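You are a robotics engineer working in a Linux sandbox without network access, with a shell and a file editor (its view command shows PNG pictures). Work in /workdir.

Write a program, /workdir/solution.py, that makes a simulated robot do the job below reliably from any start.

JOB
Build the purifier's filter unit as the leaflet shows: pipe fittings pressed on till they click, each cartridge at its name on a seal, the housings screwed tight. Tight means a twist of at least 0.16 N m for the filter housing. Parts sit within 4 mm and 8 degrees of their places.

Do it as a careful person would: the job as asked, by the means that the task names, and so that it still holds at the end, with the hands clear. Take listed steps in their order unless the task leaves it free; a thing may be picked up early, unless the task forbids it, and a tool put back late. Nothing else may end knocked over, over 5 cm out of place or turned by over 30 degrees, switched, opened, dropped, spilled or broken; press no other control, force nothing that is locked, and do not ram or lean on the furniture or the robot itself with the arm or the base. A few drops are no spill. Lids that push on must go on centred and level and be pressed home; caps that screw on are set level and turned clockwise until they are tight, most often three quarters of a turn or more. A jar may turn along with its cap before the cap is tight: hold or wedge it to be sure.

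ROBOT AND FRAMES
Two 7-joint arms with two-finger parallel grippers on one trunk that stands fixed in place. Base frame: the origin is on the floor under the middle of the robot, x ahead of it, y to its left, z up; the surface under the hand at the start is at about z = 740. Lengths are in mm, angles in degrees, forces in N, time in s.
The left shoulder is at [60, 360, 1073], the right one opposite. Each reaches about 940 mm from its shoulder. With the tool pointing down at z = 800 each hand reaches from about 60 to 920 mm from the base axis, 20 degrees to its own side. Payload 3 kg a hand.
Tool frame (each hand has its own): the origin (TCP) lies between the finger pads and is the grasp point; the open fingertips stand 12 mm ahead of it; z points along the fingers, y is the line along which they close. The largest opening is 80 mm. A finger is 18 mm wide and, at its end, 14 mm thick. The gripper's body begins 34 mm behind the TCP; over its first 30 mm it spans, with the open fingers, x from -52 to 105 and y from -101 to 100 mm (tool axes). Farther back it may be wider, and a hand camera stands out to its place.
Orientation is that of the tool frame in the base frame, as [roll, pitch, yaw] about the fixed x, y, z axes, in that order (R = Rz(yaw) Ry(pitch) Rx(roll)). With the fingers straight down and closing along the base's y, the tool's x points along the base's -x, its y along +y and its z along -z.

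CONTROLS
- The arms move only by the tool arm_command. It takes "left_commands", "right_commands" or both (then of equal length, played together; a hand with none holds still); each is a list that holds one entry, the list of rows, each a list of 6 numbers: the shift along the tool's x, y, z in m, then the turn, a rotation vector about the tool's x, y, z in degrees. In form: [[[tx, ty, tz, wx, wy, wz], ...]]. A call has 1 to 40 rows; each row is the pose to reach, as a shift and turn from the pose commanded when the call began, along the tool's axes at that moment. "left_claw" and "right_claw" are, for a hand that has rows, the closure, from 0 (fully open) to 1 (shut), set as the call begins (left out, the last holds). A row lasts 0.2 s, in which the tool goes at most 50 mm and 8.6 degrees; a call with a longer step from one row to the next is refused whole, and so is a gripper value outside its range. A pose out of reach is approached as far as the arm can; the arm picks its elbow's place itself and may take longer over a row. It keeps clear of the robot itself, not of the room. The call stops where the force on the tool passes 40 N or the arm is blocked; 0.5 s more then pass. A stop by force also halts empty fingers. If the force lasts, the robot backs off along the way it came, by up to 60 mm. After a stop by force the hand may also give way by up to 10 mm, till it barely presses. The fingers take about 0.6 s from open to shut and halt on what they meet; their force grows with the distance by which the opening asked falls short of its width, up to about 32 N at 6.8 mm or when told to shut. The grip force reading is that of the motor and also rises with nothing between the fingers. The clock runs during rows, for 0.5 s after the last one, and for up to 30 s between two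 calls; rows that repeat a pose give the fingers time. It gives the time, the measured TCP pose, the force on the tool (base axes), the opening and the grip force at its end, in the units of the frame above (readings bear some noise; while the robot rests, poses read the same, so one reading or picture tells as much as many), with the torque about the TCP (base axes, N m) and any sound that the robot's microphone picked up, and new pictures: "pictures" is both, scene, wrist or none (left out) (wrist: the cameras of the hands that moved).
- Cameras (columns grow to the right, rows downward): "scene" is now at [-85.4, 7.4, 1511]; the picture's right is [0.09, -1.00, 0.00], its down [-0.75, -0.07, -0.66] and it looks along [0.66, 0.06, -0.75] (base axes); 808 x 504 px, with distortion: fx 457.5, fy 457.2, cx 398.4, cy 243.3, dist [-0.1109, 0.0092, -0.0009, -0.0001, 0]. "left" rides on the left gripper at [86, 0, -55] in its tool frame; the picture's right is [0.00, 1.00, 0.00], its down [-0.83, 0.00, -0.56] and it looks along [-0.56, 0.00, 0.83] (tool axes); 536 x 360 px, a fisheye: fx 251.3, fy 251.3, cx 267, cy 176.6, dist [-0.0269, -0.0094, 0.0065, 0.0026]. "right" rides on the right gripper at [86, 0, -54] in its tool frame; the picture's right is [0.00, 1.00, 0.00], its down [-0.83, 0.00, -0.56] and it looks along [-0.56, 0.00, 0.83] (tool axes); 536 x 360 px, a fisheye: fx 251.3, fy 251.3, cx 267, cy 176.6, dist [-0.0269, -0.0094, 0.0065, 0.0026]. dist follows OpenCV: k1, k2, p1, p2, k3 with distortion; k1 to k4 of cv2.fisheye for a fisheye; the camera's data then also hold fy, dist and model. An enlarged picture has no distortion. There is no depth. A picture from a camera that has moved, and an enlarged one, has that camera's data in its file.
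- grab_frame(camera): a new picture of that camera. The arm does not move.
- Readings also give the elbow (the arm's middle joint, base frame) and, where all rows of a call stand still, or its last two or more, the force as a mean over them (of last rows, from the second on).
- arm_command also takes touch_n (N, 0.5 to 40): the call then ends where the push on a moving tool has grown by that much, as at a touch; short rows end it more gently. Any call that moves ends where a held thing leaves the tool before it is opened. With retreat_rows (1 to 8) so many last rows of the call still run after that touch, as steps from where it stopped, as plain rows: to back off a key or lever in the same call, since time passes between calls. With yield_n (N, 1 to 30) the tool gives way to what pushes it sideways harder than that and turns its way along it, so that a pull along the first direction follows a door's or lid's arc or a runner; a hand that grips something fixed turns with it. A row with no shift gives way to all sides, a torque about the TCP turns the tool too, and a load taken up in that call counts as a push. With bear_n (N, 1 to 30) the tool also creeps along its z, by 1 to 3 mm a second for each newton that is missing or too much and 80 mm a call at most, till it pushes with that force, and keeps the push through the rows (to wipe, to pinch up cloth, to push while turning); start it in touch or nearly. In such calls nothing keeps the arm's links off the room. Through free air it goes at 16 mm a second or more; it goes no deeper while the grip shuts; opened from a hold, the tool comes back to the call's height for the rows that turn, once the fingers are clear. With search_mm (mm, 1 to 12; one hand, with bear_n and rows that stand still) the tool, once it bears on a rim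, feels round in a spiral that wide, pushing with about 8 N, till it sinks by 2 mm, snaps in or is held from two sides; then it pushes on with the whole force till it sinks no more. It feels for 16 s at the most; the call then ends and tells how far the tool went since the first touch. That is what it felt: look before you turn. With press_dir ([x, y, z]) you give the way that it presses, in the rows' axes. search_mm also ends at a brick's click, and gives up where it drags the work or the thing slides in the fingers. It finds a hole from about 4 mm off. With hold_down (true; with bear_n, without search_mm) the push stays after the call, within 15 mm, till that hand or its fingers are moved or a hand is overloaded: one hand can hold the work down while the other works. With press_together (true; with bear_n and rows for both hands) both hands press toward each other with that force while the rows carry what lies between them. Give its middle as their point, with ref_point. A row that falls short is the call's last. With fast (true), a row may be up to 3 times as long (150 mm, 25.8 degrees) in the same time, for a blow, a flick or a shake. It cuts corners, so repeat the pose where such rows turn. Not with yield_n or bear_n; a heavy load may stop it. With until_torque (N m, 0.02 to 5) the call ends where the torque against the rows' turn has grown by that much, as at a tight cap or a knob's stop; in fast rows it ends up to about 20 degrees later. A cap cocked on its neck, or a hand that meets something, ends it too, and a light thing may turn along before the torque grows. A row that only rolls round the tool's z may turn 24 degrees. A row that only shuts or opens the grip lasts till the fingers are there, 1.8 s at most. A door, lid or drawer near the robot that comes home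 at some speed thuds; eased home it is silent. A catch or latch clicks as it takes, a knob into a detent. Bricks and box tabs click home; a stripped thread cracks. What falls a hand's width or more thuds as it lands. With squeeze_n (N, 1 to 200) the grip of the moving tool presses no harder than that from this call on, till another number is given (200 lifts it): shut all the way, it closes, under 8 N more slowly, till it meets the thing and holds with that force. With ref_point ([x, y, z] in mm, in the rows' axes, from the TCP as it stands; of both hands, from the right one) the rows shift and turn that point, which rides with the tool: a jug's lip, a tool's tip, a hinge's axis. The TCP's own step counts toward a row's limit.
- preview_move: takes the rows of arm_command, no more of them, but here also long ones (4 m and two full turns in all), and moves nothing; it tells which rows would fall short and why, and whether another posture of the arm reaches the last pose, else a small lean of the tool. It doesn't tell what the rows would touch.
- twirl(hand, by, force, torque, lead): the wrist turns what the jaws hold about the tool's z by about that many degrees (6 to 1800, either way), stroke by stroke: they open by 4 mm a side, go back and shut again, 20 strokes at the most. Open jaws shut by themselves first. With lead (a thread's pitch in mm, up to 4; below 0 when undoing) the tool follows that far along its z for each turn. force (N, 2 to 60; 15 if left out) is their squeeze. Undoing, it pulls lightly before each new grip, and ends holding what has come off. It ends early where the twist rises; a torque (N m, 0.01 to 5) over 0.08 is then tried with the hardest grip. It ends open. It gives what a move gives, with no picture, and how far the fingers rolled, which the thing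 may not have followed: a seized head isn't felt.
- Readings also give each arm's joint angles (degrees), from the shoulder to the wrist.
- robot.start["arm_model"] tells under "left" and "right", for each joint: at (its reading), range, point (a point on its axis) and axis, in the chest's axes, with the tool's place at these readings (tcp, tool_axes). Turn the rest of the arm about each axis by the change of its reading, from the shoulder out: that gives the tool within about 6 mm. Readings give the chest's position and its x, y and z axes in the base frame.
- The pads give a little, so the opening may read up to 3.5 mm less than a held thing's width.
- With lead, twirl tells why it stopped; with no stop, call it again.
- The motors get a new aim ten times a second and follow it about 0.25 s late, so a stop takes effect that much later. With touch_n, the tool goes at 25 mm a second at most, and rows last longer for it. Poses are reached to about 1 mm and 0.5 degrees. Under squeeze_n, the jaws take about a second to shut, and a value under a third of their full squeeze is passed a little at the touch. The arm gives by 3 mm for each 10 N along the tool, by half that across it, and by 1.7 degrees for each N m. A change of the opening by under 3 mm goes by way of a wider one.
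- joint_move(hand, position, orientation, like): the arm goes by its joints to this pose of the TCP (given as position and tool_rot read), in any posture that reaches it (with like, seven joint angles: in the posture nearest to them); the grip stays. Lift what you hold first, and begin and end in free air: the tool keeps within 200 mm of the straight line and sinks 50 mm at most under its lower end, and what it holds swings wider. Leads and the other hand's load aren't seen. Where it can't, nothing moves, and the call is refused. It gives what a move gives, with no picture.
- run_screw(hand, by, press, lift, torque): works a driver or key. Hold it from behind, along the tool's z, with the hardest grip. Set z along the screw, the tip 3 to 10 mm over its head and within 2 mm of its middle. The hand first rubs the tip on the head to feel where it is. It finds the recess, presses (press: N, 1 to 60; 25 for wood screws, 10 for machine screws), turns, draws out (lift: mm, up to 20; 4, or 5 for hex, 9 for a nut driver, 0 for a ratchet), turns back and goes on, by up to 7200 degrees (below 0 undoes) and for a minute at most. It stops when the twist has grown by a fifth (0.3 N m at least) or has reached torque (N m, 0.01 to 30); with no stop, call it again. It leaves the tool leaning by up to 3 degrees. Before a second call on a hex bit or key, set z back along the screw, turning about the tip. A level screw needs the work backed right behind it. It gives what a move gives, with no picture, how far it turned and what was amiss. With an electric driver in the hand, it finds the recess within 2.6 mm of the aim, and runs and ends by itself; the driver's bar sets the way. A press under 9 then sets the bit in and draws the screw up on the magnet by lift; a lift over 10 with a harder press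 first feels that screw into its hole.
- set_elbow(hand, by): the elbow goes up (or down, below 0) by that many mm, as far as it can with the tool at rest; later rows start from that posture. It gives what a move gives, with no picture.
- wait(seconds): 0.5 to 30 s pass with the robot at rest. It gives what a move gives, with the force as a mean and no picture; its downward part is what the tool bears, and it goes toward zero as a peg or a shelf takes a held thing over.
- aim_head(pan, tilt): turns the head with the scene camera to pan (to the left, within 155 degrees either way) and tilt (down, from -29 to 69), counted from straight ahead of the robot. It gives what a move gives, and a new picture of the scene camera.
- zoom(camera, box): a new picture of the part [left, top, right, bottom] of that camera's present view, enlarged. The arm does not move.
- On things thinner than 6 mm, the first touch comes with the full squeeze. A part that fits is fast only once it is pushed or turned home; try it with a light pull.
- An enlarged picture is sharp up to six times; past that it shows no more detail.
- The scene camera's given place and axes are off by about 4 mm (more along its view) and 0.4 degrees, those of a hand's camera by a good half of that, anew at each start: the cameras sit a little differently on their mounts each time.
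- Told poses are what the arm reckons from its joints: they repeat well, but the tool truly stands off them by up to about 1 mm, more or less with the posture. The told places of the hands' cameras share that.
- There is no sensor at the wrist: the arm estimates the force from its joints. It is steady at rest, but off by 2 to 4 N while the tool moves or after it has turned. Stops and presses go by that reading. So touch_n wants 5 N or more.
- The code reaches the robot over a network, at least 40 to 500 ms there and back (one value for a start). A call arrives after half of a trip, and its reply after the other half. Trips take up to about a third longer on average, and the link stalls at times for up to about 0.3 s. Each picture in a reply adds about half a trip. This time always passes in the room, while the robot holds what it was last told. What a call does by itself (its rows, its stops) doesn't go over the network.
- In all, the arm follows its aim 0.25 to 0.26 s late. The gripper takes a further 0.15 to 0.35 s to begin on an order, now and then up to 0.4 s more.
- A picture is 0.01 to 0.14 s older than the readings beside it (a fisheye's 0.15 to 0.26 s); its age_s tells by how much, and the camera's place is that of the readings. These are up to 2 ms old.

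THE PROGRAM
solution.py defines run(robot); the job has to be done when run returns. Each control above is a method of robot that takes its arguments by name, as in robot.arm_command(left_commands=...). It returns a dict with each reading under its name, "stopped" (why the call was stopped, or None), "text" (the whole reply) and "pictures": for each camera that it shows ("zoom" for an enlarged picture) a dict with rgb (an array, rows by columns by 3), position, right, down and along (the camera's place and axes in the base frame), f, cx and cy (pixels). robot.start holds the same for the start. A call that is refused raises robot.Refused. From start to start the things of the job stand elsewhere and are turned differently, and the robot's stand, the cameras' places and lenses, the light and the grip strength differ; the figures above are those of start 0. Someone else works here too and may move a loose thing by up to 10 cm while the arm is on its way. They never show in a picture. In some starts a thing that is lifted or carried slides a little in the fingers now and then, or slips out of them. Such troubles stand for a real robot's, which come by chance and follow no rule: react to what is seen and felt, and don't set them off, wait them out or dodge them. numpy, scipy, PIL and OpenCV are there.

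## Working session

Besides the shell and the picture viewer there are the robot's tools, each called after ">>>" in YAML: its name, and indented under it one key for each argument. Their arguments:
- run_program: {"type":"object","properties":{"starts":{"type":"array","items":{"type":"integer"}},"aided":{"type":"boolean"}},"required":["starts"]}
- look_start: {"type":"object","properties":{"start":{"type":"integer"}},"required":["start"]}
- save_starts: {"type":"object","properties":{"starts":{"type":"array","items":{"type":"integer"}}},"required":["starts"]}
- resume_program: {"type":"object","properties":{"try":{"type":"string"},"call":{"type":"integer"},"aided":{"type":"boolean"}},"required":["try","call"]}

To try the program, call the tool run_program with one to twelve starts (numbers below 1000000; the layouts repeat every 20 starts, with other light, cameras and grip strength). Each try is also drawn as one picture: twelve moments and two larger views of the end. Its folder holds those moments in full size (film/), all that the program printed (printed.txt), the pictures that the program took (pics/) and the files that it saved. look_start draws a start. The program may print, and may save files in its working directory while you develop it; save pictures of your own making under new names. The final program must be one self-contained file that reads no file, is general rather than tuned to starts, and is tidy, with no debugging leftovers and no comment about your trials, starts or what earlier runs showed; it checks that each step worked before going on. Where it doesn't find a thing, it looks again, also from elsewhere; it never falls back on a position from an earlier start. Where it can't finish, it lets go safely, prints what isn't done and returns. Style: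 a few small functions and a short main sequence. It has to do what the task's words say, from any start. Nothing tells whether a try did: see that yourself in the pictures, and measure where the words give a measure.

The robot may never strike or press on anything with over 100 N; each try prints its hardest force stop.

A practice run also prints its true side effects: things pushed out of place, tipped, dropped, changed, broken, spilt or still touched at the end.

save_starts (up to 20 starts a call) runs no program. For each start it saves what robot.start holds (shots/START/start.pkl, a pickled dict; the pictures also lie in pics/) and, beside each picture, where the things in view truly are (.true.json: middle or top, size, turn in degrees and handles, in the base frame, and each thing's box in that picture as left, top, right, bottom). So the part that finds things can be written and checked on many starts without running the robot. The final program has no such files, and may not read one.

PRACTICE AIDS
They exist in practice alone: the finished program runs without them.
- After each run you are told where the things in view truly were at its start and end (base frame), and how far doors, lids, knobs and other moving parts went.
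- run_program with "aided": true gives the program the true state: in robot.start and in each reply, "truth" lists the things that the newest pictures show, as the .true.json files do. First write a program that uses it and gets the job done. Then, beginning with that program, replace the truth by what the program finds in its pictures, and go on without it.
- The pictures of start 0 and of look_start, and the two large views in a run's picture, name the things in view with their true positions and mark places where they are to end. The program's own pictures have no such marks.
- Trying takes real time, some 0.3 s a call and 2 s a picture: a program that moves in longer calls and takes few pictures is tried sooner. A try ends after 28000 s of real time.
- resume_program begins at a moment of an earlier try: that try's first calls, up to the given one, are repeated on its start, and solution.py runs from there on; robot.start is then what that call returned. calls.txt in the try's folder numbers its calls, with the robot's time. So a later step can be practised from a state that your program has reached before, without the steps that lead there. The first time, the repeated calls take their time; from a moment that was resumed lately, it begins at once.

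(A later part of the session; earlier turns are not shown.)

```bash
cd /workdir/dev; cat p8_handling.py p4_world.py
```

```text
# ---------------------------------------------------------------- handling parts

def close_in(bench, plan):
    """Comes down around the part, looking twice on the way, and grips it."""
    world, arm, part, kind = bench.world, plan.arm, plan.part, plan.part.kind
    bench.travel(arm, part.pose @ plan.grip.pose, gap=plan.grip.width + FINGER_ROOM)
    for radius, above in ((130, 25), (40, 0)):
        view = arm.look(np.vstack([around(part.pose, radius), corners(kind.shape, part.pose)]))
        if kind is BOSS and not world.find_base(view, arm.screens()):
            raise Setback('the base is gone')
        if kind is not BOSS and world.relocate(part, view, arm.screens()) < 0.3:
            world.forget(part)
            raise Setback(f'the {kind.name} is not where it was')
        world.review(view, arm.screens(), but=part)
        stance = rate(world, arm, part, part.pose, plan.grip, margin=-3 if part.astray else 1)
        if stance.cost == np.inf or stance.blockers:
            raise Setback('things stand otherwise than planned')
        arm.go(raised(stance.tool, arm.pose[2, 3]), step=15)
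        if arm.feel(shift(z=above) @ stance.tool, 8) and arm.pose[2, 3] > stance.tool[2, 3] + 4:
            world.bumps.append(stance.tool)
            world.parts.remove(part)
            raise Setback('the hand met something')
    arm.squeeze()
    if not -(plan.grip.width / 2 if part.astray else 4) < arm.gap - plan.grip.width < 5:
        world.forget(part)
        raise Setback('the fingers missed the part')


def pick_up(bench, plan):
    close_in(bench, plan)
    world, arm = bench.world, plan.arm
    world.parts.remove(plan.part)
    world.carried, world.bumps = plan.part.kind, []
    arm.load, arm.width = Part(plan.part.kind, inverse(plan.grip.pose)), arm.gap
    arm.go(shift(z=20) @ arm.pose, step=10)


def measure_load(arm, view):
    """Finds how the part sits between the fingers, also if it has slid or swung there."""
    if not arm.holds():
        raise Setback('the part has slipped out')
    kind, view = arm.load.kind, view.placed(arm.eye)
    screens = [(finger_shape(round(arm.gap)), np.eye(4)), (PALM, np.eye(4))]

    def settle(pose):
        spread = [2, 1, 2, 0.5, 1.5, 3 if kind.period else 0]
        return fit([(view, kind.shape)], pose, spread, 3, np.zeros(3), screens)

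    fits = [settle(arm.load.pose)]
    if fits[0][1] < 0.8:
        offsets, tries = block(np.arange(-12, 13, 1.5), [0], np.arange(-6, 19, 1.5)), []
        for swing in range(-24, 25, 4):
            pose = turn(y=swing) @ arm.load.pose
            score = likeness(coarse(view, np.zeros(3), 1.2), kind.shape, kind.colour, pose, offsets, screens)
            tries.append((score.max(), shift(*offsets[score.argmax()]) @ pose))
        found = [settle(pose) for _, pose in sorted(tries, key=lambda entry: -entry[0])[:3]]
        fits += [(pose, support - 0.1) for pose, support in found]
    arm.load.pose, support = max(fits, key=lambda entry: entry[1])
    return support


def check_base(world, arm, view, pivot):
    """Makes sure that the base is about where it was, and learns its place more exactly."""
    before = world.base
    if not (world.fit_base(view, arm.screens(), before, 3, pivot) or world.find_base(view, arm.screens())):
        arm.go(raised(arm.pose, TABLE + 280))
        world.find_base(arm.look(around(before, 250)), arm.screens())
    elif apart(world.base, before) < 12:
        return
    raise Setback('the base is not where it was')


def line_up(bench, arm, goal, above, on_base):
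    """Brings the held part to so far over its goal, which may be given in the base's frame.

    Returns the tool pose at which the part would be at the goal.
    """
    world, shape = bench.world, arm.load.kind.shape

    def place():
        return world.base @ goal if on_base else goal

    bench.travel(arm, shift(z=above + 10) @ place() @ arm.grip.pose)
    for radius in (120, 55):
        view = arm.look(np.vstack([around(place(), radius), corners(shape, arm.pose @ arm.load.pose)]))
        measure_load(arm, view)
        if on_base:
            check_base(world, arm, view, place()[:3, 3])
        world.review(view, arm.screens())
        stance = rate(world, arm, arm.load, place(), arm.grip, margin=1 if on_base else -2)
        if stance.cost == np.inf or stance.blockers:
            raise Setback('the way down is blocked')
        arm.go(raised(stance.tool, arm.pose[2, 3]), step=15)
        if radius > 100 and arm.feel(shift(z=above) @ stance.tool, 8):
            raise Setback('the part met something')
    return stance.tool


def let_go(bench, arm, seat=None):
    """Opens the fingers and lifts them off; returns the part as it now stands, and a view of it."""
    world, kind = bench.world, arm.load.kind
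    part = Part(kind, settled(kind, arm.pose @ arm.load.pose, 25) if seat is None else world.base @ seat, seat)
    arm.set_gap(arm.width + FINGER_ROOM)
    arm.load = world.carried = None
    world.parts.append(part)
    arm.go(shift(z=30) @ arm.pose, step=15)
    return part, arm.look(np.vstack([around(part.pose, 50), corners(kind.shape, part.pose)]))


def put_down(bench, arm, spot):
    tool = line_up(bench, arm, spot, 12, on_base=False)
    arm.feel(shift(z=-2) @ tool, 5)
    bench.world.review(let_go(bench, arm)[1], arm.screens())


def drag_base(bench, plan, slide):
    """Grips the base by a boss and slides it over the table."""
    world, arm = bench.world, plan.arm
    world.parts.append(plan.part)
    try:
        close_in(bench, plan)
    finally:
        world.parts = [part for part in world.parts if part is not plan.part]
    arm.feel(slide @ arm.pose, 25)
    world.move_base(standing(arm.pose @ inverse(plan.part.seat @ plan.grip.pose)))
    arm.set_gap(plan.grip.width + FINGER_ROOM)
    bench.travel(arm, arm.pose)
    if not world.find_base(arm.look(corners(BASE, world.base)), arm.screens()):
        raise Setback('the base is not where it was')


def recover(bench):
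    """Frees the hands after a setback: what one still holds is set down on the table."""
    world = bench.world
    for arm in bench.arms:
        if arm.load and arm.holds():
            goals = onto_table(free_spots(world, [arm], arm.load), arm.load.kind)(arm.grip)
            stance = best_goal(world, arm, arm.load, arm.grip, goals)
            if stance.tool is None:
                raise Setback('there is no room to set the part down')
            put_down(bench, arm, stance.tool @ arm.load.pose)
        arm.load = None
        if arm.pose[2, 3] < hover_height(world, arm.pose) - 5:
            arm.set_gap(min(80, round(arm.gap) + FINGER_ROOM))
            arm.go(raised(arm.pose, hover_height(world, arm.pose)), step=15)
    world.carried = None


# ---------------------------------------------------------------- making room

def best_plan(bench, plans):
    """The cheapest of the plans that the robot says it can follow, or None."""
    for plan in sorted(plans, key=lambda plan: plan.cost)[:6]:
        bench.park(arm for arm in bench.arms if arm is not plan.arm or arm.askew())
        ends = [plan.part.pose @ plan.grip.pose, plan.goal @ plan.grip.pose]
        height = hover_height(bench.world, ends[0], plan.part.kind.shape.top)
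        if plan.arm.can_follow([raised(end, z) for end in ends for z in (height, end[2, 3], height)]):
            return plan
    return None


def clear_plan(bench, make_plans, avoid=(), depth=0):
    """A plan with nothing in its way, or None; first sets aside the loose parts that hinder it."""
    for _ in range(6):
        plan = best_plan(bench, make_plans())
        if plan is None or not plan.blockers:
            return plan
        hands = [(HAND, pose @ plan.grip.pose) for pose in (plan.part.pose, plan.goal)]
        tallest = max(plan.blockers, key=lambda part: part.kind.shape.top)
        if depth > 2 or not set_aside(bench, tallest, list(avoid) + hands, depth + 1):
            break
    raise Setback('the way cannot be cleared')


def set_aside(bench, part, avoid=(), depth=0):
    """Stands a loose part on a free spot that both arms reach; says whether there was a way."""
    world, kind = bench.world, part.kind

    def plans():
        grips = fallen_grips(part) if part.pose[2, 2] < 0.999 else upright_grips(kind, kind.grips, TILTS)
        goals = onto_table(free_spots(world, bench.arms, part, avoid), kind)
        return plan_move(world, bench.arms, part, grips, goals) if part in world.parts else []

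    plan = clear_plan(bench, plans, avoid, depth)
    if plan:
        pick_up(bench, plan)
        put_down(bench, plan.arm, plan.goal)
    return plan is not None


def pull_base(bench, distance):
    """Clears the table before the base and slides the base so far toward the robot."""
    world, slide = bench.world, shift(-distance)
    if world.base[0, 3] - distance < 570:
        raise Setback('there is no room to draw the base nearer')
    way = [(BASE, shift(-along) @ world.base) for along in np.linspace(0, distance, 4)[1:]]
    for part in sorted(world.loose(), key=lambda part: -part.kind.shape.top):
        if room(way, part.kind.shape, part.pose) < 15 and not set_aside(bench, part, way):
            raise Setback(f'the {part.kind.name} is in the way of the base')

    def plans():
        for x, yaw in product(POSTS[1:3], range(0, 180, 45)):
            seat = shift(x, POST_ROW) @ turn(z=yaw)
            boss = Part(BOSS, world.base @ seat, seat)
            grips = upright_grips(BOSS, BOSS.grips, TILTS)
            for plan in plan_move(world, bench.arms, boss, grips, onto(boss.pose, BOSS)):
                sweep = [(HAND, place @ seat @ plan.grip.pose) for _, place in way]
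                met = [part for part in world.loose() if room(sweep, part.kind.shape, part.pose) < MARGIN]
                yield replace(plan, cost=plan.cost + BLOCKED * len(met), blockers=plan.blockers + met)

    plan = clear_plan(bench, plans, way)
    if plan is None:
        raise Setback('the base cannot be gripped')
    drag_base(bench, plan, slide)


def restore_order(bench):
    """Finds every part, and stands up those that have fallen."""
    world = bench.world
    for _ in range(6):
        if world.missing():
            bench.find_all()
        astray = [part for part in world.parts if part.astray]
        if not astray:
            return
        if not any(set_aside(bench, part) for part in astray):
            pull_base(bench, 45)
    raise Setback('a part does not stay upright')


def upright_arms(bench, place, stretch=712):
    """The arms that can stand upright over a housing at this place."""
    tool = raised(place @ pointing_down(), TABLE + DECK + 2 * BOWL.top + 22)
    return [arm for arm in bench.arms if arm.stretch(tool) < stretch]


def fetch_base(bench):
    """Makes sure that an upright hand can stand over each of the base's posts."""
    def within_reach(pull, stretch=702):
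        base = shift(-pull) @ bench.world.base
        return all(upright_arms(bench, base @ seat, stretch) for seat in HOUSING.seats)

    if not within_reach(0):
        pull_base(bench, next(filter(within_reach, range(0, 150, 5)), 150) + 12)
    if not within_reach(0, 707):
        raise Setback('the base did not come near enough')


def plan_fitting(bench, kind, seat):
    """A free way for a part of this kind to its seat, if need be after moving it or the base."""
    world = bench.world

    def plans(parts):
        place = world.base @ seat
        arms = upright_arms(bench, place) if kind is HOUSING else bench.arms
        grips = list(upright_grips(kind, kind.grips[:1], TILTS[:5]))
        return [plan for part in parts for plan in plan_move(world, arms, part, grips, onto(place, kind))]

    for _ in range(4):
        plan = clear_plan(bench, lambda: plans(world.loose(kind)))
        if plan:
            return plan
        seat_is_open = plans([Part(kind, world.base @ seat)])
        if not (seat_is_open and any(set_aside(bench, part) for part in world.loose(kind))):
            pull_base(bench, 45)
    raise Setback('no grasp leads to the seat')


# ---------------------------------------------------------------- what stands where

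@dataclass(eq=False)
class Part:
    """A part with its pose; once it is fitted, also with its seat in the base's frame."""
    kind: Kind
    pose: np.ndarray
    seat: np.ndarray = None

    @property
    def middle(self):
        return apply(self.pose, self.kind.shape.centre)

    @property
    def astray(self):
        """Whether it is neither fitted nor standing on the table."""
        return self.seat is None and not np.allclose(self.pose, standing(self.pose), atol=0.01)


@dataclass(eq=False)
class Guess:
    """A part as it may lie, with its likeness; the eye is known till it has had a close look."""
    score: float
    part: Part
    eye: np.ndarray = None


def leaning(kind, pose):
    """The angle by which a part in this pose is off upright."""
    up = abs(pose[2, 2]) if kind.reversible else pose[2, 2]
    return np.degrees(np.arccos(np.clip(up, -1, 1)))


def settled(kind, pose, limit):
    """The pose made upright if it leans by less than the limit, and set on the table if near it."""
    if kind.reversible and pose[2, 2] < 0:
        pose = pose @ shift(z=kind.shape.top) @ turn(x=180)
    if leaning(kind, pose) > limit:
        return pose
    return standing(pose) if pose[2, 3] < TABLE + 20 else raised(standing(pose), pose[2, 3])


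def overlap(shape, pose, other, place):
    """How deep the first shape reaches into the other; below zero if they stand apart."""
    distance = np.linalg.norm(apply(pose, shape.centre) - apply(place, other.centre))
    if distance > shape.radius + other.radius + 30:
        return -30.0
    points = apply(inverse(place) @ pose, shape.skin)
    near = np.all((points > other.low - 30) & (points < other.high + 30), 1)
    return other.depth(points[near]).max(initial=-30.0)


class World:
    """The base, the leaflet and the parts as they were last seen, and the table around them."""

    def __init__(self):
        self.base, self.leaflet, self.carried = None, None, None
        self.parts, self.forgotten, self.bumps = [], [], []
        self.spots = table_grid((650, 0), 700, 10)
        self.side = int(len(self.spots) ** 0.5)
        self.clear = np.ones(len(self.spots), bool)
        self.setbacks, self.dice = 0, np.random.default_rng(0)

    def loose(self, kind=None):
        return [part for part in self.parts if part.seat is None and kind in (None, part.kind)]

    def things(self, *but):
        fixed = [(BASE, self.base), (LEAFLET, self.leaflet)]
        return [thing for thing in fixed if thing[1] is not None] + [
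            (part.kind.shape, part.pose) for part in self.parts if part not in but]

    def missing(self):
        known = [part.kind for part in self.parts] + [self.carried]
        return [kind for kind in KINDS if known.count(kind) < len(kind.seats)]

    def forget(self, part):
        self.parts.remove(part)
        self.forgotten.append(part)

    def doubt(self, part):
        """What is taken off a likeness where such a part has been sought in vain before."""
        near = [old for old in self.forgotten
                if old.kind is part.kind and np.linalg.norm(old.middle - part.middle) < 12]
        return 0.08 * min(len(near), 3)

    def intrusion(self, part, things):
        return max((overlap(part.kind.shape, part.pose, *thing) for thing in things), default=-30.0)

    def move_base(self, pose):
        self.base = pose
        for part in self.parts:
            if part.seat is not None:
                part.pose = pose @ part.seat

    def fit_base(self, view, screens, pose, reach, pivot=None):
        """Takes the base to be near this pose if the view bears that out."""
        screens = screens + [(part.kind.shape, part.pose if part.seat is None else pose @ part.seat)
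                             for part in self.parts]
        pose = raised(pose, TABLE)
        if reach > 5:
            pose = best_shift(view, BASE, 'white', pose, reach, screens)
            pose = fit([(view, BASE)], pose, ON_TABLE, 6, screens=screens)[0]
        pose, support = fit([(view, BASE)], pose, [2, 2, 0.7, 0, 0, 1], 2.5, pivot, screens)
        if support > 0.6:
            self.move_base(pose)
        return support > 0.6

    def find_base(self, view, screens=()):
        if self.base is not None and self.fit_base(view, list(screens), self.base, 20):
            return True
        return any(self.fit_base(view, list(screens), pose, 8) for pose in guess_base(view))

    def map_table(self, view):
        """Marks the stretch of table around the base that bears nothing but the known things."""
        side = self.side
        bare = view.shows('wood', self.spots[:, None])[:, 0] > 0.5
        covered = view.holds(view.project(self.spots)) & ~unhidden(view, self.spots, self.things())
        known = ndimage.binary_dilation(covered.reshape(side, side)) | bare.reshape(side, side)
        patches = ndimage.label(ndimage.binary_opening(known, iterations=2))[0]
        self.clear = patches.ravel() == patches.ravel()[self.cell(self.base[None, :3, 3])]

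    def cell(self, points):
        cells = np.clip(np.round((points - self.spots[0])[:, :2] / 10), 0, self.side - 1)
        return cells.astype(int) @ [self.side, 1]

    def skyline(self):
        """For each cell of the table, the height of the tallest thing on it or close by."""
        heights = np.where(self.clear, TABLE, TABLE + BOWL.top)
        for shape, pose in self.things():
            if shape is not LEAFLET:
                points = apply(pose, shape.skin)
                np.maximum.at(heights, self.cell(points), points[:, 2])
        return ndimage.maximum_filter(heights.reshape(self.side, -1), 5).ravel()

    def changes(self, before, now):
        """The cells beyond the clear stretch in which something has turned up between two views."""
        points = self.spots[:, None] + block([-3, 3], [-3, 3], [10])
        old, new = (sample(view.tones, view.project(points)).mean(1) for view in (before, now))
        shown = unhidden(before, self.spots, []) & unhidden(now, self.spots, [])
        changed = shown & (np.linalg.norm(new - old, axis=1) > 0.12)
        changed = ndimage.binary_opening(changed.reshape(self.side, -1))
        return ndimage.binary_dilation(changed, iterations=2).ravel() & ~self.clear

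    def ground(self, spacing, cells):
        """Spots where a part can come to rest: those in these cells and those on the base's deck."""
        spots = table_grid(self.base[:3, 3], 600, spacing)
        behind, beside, _ = apply(inverse(self.leaflet), spots).T
        spots = spots[(behind < -4) | (abs(beside) > 215)]
        depth = BASE.depth(apply(inverse(self.base), spots + [0, 0, 10]))
        return spots[cells[self.cell(spots)] & (depth < -5)], spots[depth > -15] + [0, 0, DECK]

    def discover(self, view, screens):
        """Adds those of the missing parts that this view shows standing on the table."""
        spots = self.ground(2.5, self.clear)[0]
        spots = spots[view.holds(view.project(spots + [0, 0, 20]), -40)]
        for enough in (0.66, 0.58) if len(spots) else ():
            known = self.things() + screens
            found = [Guess(score, Part(kind, pose)) for kind in self.missing()
                     for score, pose in find_standing(view, kind, spots, known, len(kind.seats) + 3)]
            for guess in sorted(found, key=lambda guess: -guess.score):
                part, known = guess.part, self.things()
                if (guess.score - self.doubt(part) > enough and part.kind in self.missing()
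                        and in_sight(view, part.kind.shape, part.pose, known + screens) > 0.4
                        and self.intrusion(part, known) < 1):
                    self.parts.append(part)

    def relocate(self, part, view, screens):
        """Looks for a loose part near its place and corrects that; returns the likeness."""
        kind, others = part.kind, self.things(part) + screens
        spots = table_grid((0, 0), 15, 2.5) * [1, 1, 0] + part.pose[:3, 3]
        attitudes = [turn(z=yaw) @ turn(*rotvec(part.pose)) for yaw in range(0, kind.period or 1, 15)]
        seeds = [part.pose] + peaks(*scan([view], kind, attitudes, spots, others), spots, 1)
        score, pose = max((refine([view], kind, seed, others) for seed in seeds), key=lambda entry: entry[0])
        part.pose = pose if score > 0.45 else part.pose
        return score

    def review(self, view, screens, but=None):
        """Corrects the loose parts that this view shows well, and drops those that are gone."""
        for part in self.loose():
            sight = in_sight(view, part.kind.shape, part.pose, self.things(part) + screens)
            ray = view.eye - part.middle
            if part is not but and sight > 0.7 and ray[2] > 0.55 * np.linalg.norm(ray):
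                if self.relocate(part, view, screens) < 0.3 and sight > 0.85:
                    self.parts.remove(part)
        if self.missing():
            self.discover(view, screens)

    def add_guesses(self, guesses, view, screens, cells):
        """Adds to the guesses what this view suggests about missing parts that have fallen."""
        others = [(part.kind.shape, part.pose) for part in self.parts]
        for kind in self.missing():
            spots = np.vstack(self.ground(max(2.5, kind.shape.radius / 12), cells))
            for score, pose in guess_fallen(view, kind, spots, self.things() + screens):
                part = Part(kind, pose)
                guess = Guess(score - self.doubt(part), part, view.eye)
                rivals = [old for old in guesses if old.part.kind is kind
                          and np.linalg.norm(old.part.middle - part.middle) < 0.8 * kind.shape.radius]
                if (all(old.eye is not None and old.score < guess.score for old in rivals)
                        and self.intrusion(part, others) < 6):
                    guesses[:] = [old for old in guesses if old not in rivals] + [guess]

    def settle_guess(self, guess, views):
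        """Finds from close views how far along the line of sight a guessed part lies, and how."""
        kind, middle, step = guess.part.kind, guess.part.middle, guess.part.kind.shape.radius / 8
        ray = (guess.eye - middle) / (guess.eye - middle)[2]
        line = middle + np.outer(np.arange(TABLE + 5, TABLE + 120, step) - middle[2], ray)
        spots = (line[:, None] + block([-step, 0, step], [-step, 0, step], [0])).reshape(-1, 3)
        score, pose = find_fallen(views, kind, spots, guess.part.pose, self.things())
        guess.part, guess.eye = Part(kind, settled(kind, pose, 8)), None
        guess.score = score - self.doubt(guess.part)
        guess.score -= 0.03 * max(0, self.intrusion(guess.part, self.things()) - 6)
```

```bash
cd /workdir/dev; cat t34.py t35.py t36.py t37.py; cat sub.py
```

```text
import pickle,sys,re,glob,numpy as np
wrap=lambda a:(a+180)%360-180
for d in sorted(sum([glob.glob('/workdir/runs/'+p+'*') for p in sys.argv[1:]],[])):
    L=pickle.load(open(d+'/log.pkl','rb')); cur=[]; prev=None
    def flush():
        if cur: print(d[-3:],cur[0][0],'tot %4.0f'%sum(c[1] for c in cur),' '.join('%3.0f%s(%+.2f z%.1f)'%(c[1],'*' if c[2] else ' ',c[3],c[4]-800) for c in cur))
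        cur.clear()
    for n,name,kw,r,st in L:
        if name=='arm_command' and 'until_torque' in kw:
            h='left' if 'left_commands' in kw else 'right'
            want=kw[h+'_commands'][0][-1][5]; a=-wrap(r[h+'_tool_rot'][2]-prev[h+'_tool_rot'][2])%360
            if a>340: a-=360
            cur.append((h[0],a,bool(r['stopped']),r[h+'_moment'][2]-prev[h+'_moment'][2],r[h+'_position'][2]))
        if name=='preview_move': flush()
        if 'left_position' in r: prev=r
    flush()
import pickle,sys,re,glob,numpy as np
wrap=lambda a:(a+180)%360-180
out=[]
for d in sorted(sum([glob.glob('/workdir/runs/'+p+'*') for p in sys.argv[1:]],[])):
    L=pickle.load(open(d+'/log.pkl','rb')); cur=[]; prev=None; row=[]
    def hs(r,h):
        c=[t for t in r.get('truth',[]) if 'housing' in t['name'] and np.hypot(*(np.array(t['centre'][:2])-r[h+'_position'][:2]))<10]
        b=[t for t in r.get('truth',[]) if 'base' in t['name']]
        return c[0]['yaw']-b[0]['yaw'] if c and b else np.nan
    def flush():
        if cur:
            hand=sum(c[0] for c in cur); 
            true=sum((lambda x: x-360 if x>340 else x)((c[1]-c[2])%360) for c in cur); row.append('%4.0f/%4.0f(%+.0f)'%(hand,true,wrap(cur[-1][1]-cur[-1][2])*-1*-1)); out.append(true)
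        cur.clear()
    for n,name,kw,r,st in L:
        if name=='arm_command' and 'until_torque' in kw:
            h='left' if 'left_commands' in kw else 'right'
            a=-wrap(r[h+'_tool_rot'][2]-prev[h+'_tool_rot'][2])%360
            if a>340: a-=360
            cur.append((a,hs(prev,h),hs(r,h)))
        if name=='preview_move': flush()
        if 'left_position' in r: prev=r
    flush(); print(d[-3:],'  '.join(row))
print(np.sort(out))
import pickle,sys,re,glob,numpy as np
wrap=lambda a:(a+180)%360-180
fin=[]
for d in sorted(sum([glob.glob('/workdir/runs/'+p+'*') for p in sys.argv[1:]],[])):
    L=pickle.load(open(d+'/log.pkl','rb')); pos=None
    def hs(r,p):
        c=[t for t in r.get('truth',[]) if 'housing' in t['name'] and np.hypot(*(np.array(t['centre'][:2])-p[:2]))<10]
        b=[t for t in r.get('truth',[]) if 'base' in t['name']]
        return c[0]['yaw']-b[0]['yaw'] if c and b else None
    def flush():
        print(d[-3:],' '.join(seq[-9:]),'| end',tot); fin.append(tot)
    prev=None
    for n,name,kw,r,st in L:
        if name=='arm_command' and 'until_torque' in kw and pos is None:
            h='left' if 'left_commands' in kw else 'right'; pos=np.array(r[h+'_position']); y=hs(prev,pos); tot=0; seq=[]; hy=prev[h+'_tool_rot'][2]
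        if pos is not None and name=='preview_move': flush(); pos=None
        if pos is not None and name=='arm_command' and hs(r,pos) is not None:
            y2=hs(r,pos); dlt=(y-y2)%360; tot+=dlt-360*(dlt>320); y=y2
            tag='T' if 'until_torque' in kw else {None:'m',1.0:'s'}.get(kw.get(h+'_claw'),'o')
            seq.append('%s%d'%(tag,tot)+('[%+.0f]'%wrap(hy-r[h+'_tool_rot'][2]) if tag=='T' else '')); hy=r[h+'_tool_rot'][2]
        if 'left_position' in r: prev=r
    if pos is not None: flush()
print(np.sort(fin))
import pickle,sys,re,glob,numpy as np
wrap=lambda a:(a+180)%360-180
free=[];slip=[];stop=[];by=[]
for d in sorted(sum([glob.glob('/workdir/runs/'+p+'*') for p in sys.argv[1:]],[])):
    L=[e for e in pickle.load(open(d+'/log.pkl','rb'))]; tot=0
    B=lambda r:[t['yaw'] for t in r.get('truth',[]) if 'base' in t['name']] or [np.nan]
    for i,(n,name,kw,r,st) in enumerate(L):
        if name=='preview_move': tot=0
        if name=='arm_command' and 'until_torque' in kw:
            h='left' if 'left_commands' in kw else 'right'; p=L[i-1][3]; q=L[i+1][3]
            a=-wrap(r[h+'_tool_rot'][2]-p[h+'_tool_rot'][2])%360; tot+=a-360*(a>340)
            e=(round(wrap(r[h+'_tool_rot'][2]-q[h+'_tool_rot'][2]),1),round(r[h+'_moment'][2]-q[h+'_moment'][2],2))
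            (free if tot<870 else stop if r['stopped'] else slip).append(e)
            if tot>870: by.append(B(q)[0]-B(p)[0])
            if tot>870 and not r['stopped']: print(d[-3:],n,e,'grip',r[h+'_gripper_force'],'base',B(q)[0]-B(p)[0])
for nm,x in(('free',free),('stop',stop)):
    x=np.array(x); print(nm,len(x),np.percentile(x,[0,2,25,50,75,98,100],axis=0).T.round(2))
print(np.unique(by,return_counts=True))
def sub(f,*pairs):
    f='/workdir/dev/'+f; s=open(f).read()
    for a,b in pairs:
        assert a in s,(f,a)
        s=s.replace(a,b)
    open(f,'w').write(s)
def cut(f,a,b,new):
    f='/workdir/dev/'+f; s=open(f).read(); i=s.index(a); j=s.index(b,i) if b else len(s)
    open(f,'w').write(s[:i]+new+s[j:])
```

```bash
cd /workdir/dev; export OMP_NUM_THREADS=1 OPENBLAS_NUM_THREADS=1; python3 t37.py 018 015 014 013; python3 t36.py 018 | cut -c1-170 | tail -50; grep -n "THREAD\|^HOUSING\|^BOWL" -A2 p1_geometry.py | head -40
```

```text
205 554 (0.0, 0.13) grip 21.5 base 0.0
205 614 (0.0, 0.45) grip 21.8 base 0.0
214 515 (0.6, 0.36) grip 23.7 base -1.0
214 642 (0.9, 0.53) grip 24.1 base -1.0
free 253 [[-0.5  -0.3   0.    0.    0.1   0.3   0.6 ]
 [-0.23 -0.14 -0.03  0.    0.04  0.13  0.19]]
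stop 152 [[-0.6  -0.5  -0.1   0.    0.    0.5   0.6 ]
 [-0.29 -0.25 -0.11 -0.03  0.03  0.24  0.35]]
(array([-1.,  0.]), array([  4, 152]))
202 T887[+65] o887 m887 s887 T886[+22] o887 m887 o887 o887 | end 887.0
202 T890[+61] o890 m890 s890 T894[+11] o894 m894 o894 o894 | end 894.0
205 m841 s841 T896[+71] o896 m896 s896 T891[+3] o891 m891 | end 891.0
205 m900 s900 T891[+2] o891 m891 s891 T894[+12] o894 m894 | end 894.0
205 m900 s900 T891[+6] o891 m891 s891 T894[+25] o894 m894 | end 894.0
205 T889[+63] o889 m889 s889 T899[+16] o899 m899 o899 o899 | end 899.0
206 m840 s840 T890[+50] o890 m890 s890 T890[+5] o890 m890 | end 890.0
206 m841 s841 T890[+71] o890 m890 s890 T892[+19] o892 m892 | end 892.0
206 T894[+68] o894 m894 s894 T889[+8] o889 m889 o889 o889 | end 889.0
206 T890[+62] o890 m890 s890 T889[+9] o889 m889 o889 o889 | end 889.0
209 m841 s841 T887[+60] o887 m887 s887 T889[+14] o889 m889 | end 889.0
209 T893[+62] o893 m893 s893 T889[+10] o889 m889 o889 o889 | end 889.0
209 m842 s842 T888[+54] o888 m888 s888 T895[+7] o895 m895 | end 895.0
209 T890[+63] o890 m890 s890 T894[+10] o894 m894 o894 o894 | end 894.0
210 m841 s841 T885[+74] o886 m886 s886 T897[+17] o897 m897 | end 897.0
210 m841 s841 T891[+62] o891 m891 s891 T887[+5] o887 m887 | end 887.0
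210 T891[+96] o891 m891 s891 T895[+13] o895 m895 o895 o895 | end 895.0
210 T888[-168] o888 m888 s888 T890[+7] o890 m890 o890 o890 | end 890.0
211 m842 s842 T891[+61] o891 m891 s891 T892[+13] o892 m892 | end 892.0
211 T892[+64] o892 m892 s892 T891[+10] o891 m891 o891 o891 | end 891.0
211 m841 m841 T891[-0] m891 m891 m891 T887[+0] m887 m887 | end 887.0
211 T892[+56] o892 m892 s892 T893[+4] o893 m893 o893 o893 | end 893.0
212 m765 s764 T894[+140] o894 m894 s894 T893[+4] o893 m893 | end 893.0
212 T883[-177] o883 m883 s883 T891[+17] o891 m891 o891 o891 | end 891.0
212 m840 s840 T892[+66] o892 m892 s892 T890[+12] o890 m890 | end 890.0
212 T886[+56] o887 m887 s887 T893[+19] o893 m893 o893 o893 | end 893.0
213 m798 s798 T889[+105] o889 m889 s889 T894[+6] o894 m894 | end 894.0
213 T891[+60] o891 m891 s891 T891[+6] o891 m891 o891 o891 | end 891.0
213 s684 T887[-158] o887 m887 m887 s887 T886[+25] o886 m886 | end 886.0
213 T882[+162] o882 m882 s882 T893[+17] o893 m893 o893 o893 | end 893.0
214 m899 s899 T899[+16] o899 m899 s899 T899[+1] o899 m899 | end 899.0
214 m841 s841 T889[+65] o889 m889 s889 T895[+10] o895 m895 | end 895.0
214 T892[+1] o892 m892 s892 T888[+10] o888 m888 o888 o888 | end 888.0
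214 T888[+88] o888 m888 s888 T892[+16] o892 m892 o892 o892 | end 892.0
215 m840 s840 T892[+82] o892 m892 s892 T891[+22] o891 m891 | end 891.0
215 T890[+138] o890 m890 s890 T895[+12] o895 m895 o895 o895 | end 895.0
215 m711 s711 T881[+170] o880 m880 s880 T899[+25] o899 m899 | end 899.0
215 T888[+142] o888 m888 s888 T891[+18] o891 m891 o891 o891 | end 891.0
216 m840 s840 T893[+65] o893 m893 s893 T896[+10] o896 m896 | end 896.0
216 m839 s839 T891[+52] o891 m891 s891 T889[+12] o889 m889 | end 889.0
216 T893[+65] o893 m893 s893 T894[+6] o894 m894 o894 o894 | end 894.0
216 T887[+146] o887 m887 s887 T891[+18] o891 m891 o891 o891 | end 891.0
218 T893[+63] o893 m893 s893 T889[+10] o889 m889 o889 o889 | end 889.0
218 m704 s704 T885[-178] o885 m885 s885 T886[+8] o886 m886 | end 886.0
218 o889 m889 m889 s889 T889[+30] o889 m889 o889 o889 | end 889.0
218 s716 T892[+176] o892 m892 s892 T891[+6] o891 m891 o891 | end 891.0
[886. 886. 887. 887. 887. 888. 889. 889. 889. 889. 889. 889. 889. 890.
 890. 890. 891. 891. 891. 891. 891. 891. 891. 891. 892. 892. 892. 893.
 893. 893. 893. 894. 894. 894. 894. 894. 894. 894. 895. 895. 895. 895.
 896. 897. 897. 899. 899. 899.]
194:LABEL_ROW, THREAD = -18.0, 8.0
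195-
196-BASE = Shape(
--
212:BOWL = Shape([lathe((0, 26), (101, 26), (104, 23)), lathe((104, 16.5), (120, 16.5))], [ring(16.3, 120)])
213-
214-
--
267:HOUSING = Kind('housing', BOWL, 'white', 0, across(33, 118.5), across(52, 96) + across(33, 119),
268-               on_posts(DECK), 105)
269-KINDS = FITTINGS + [SEAL] + CARTRIDGES + [HOUSING]
```

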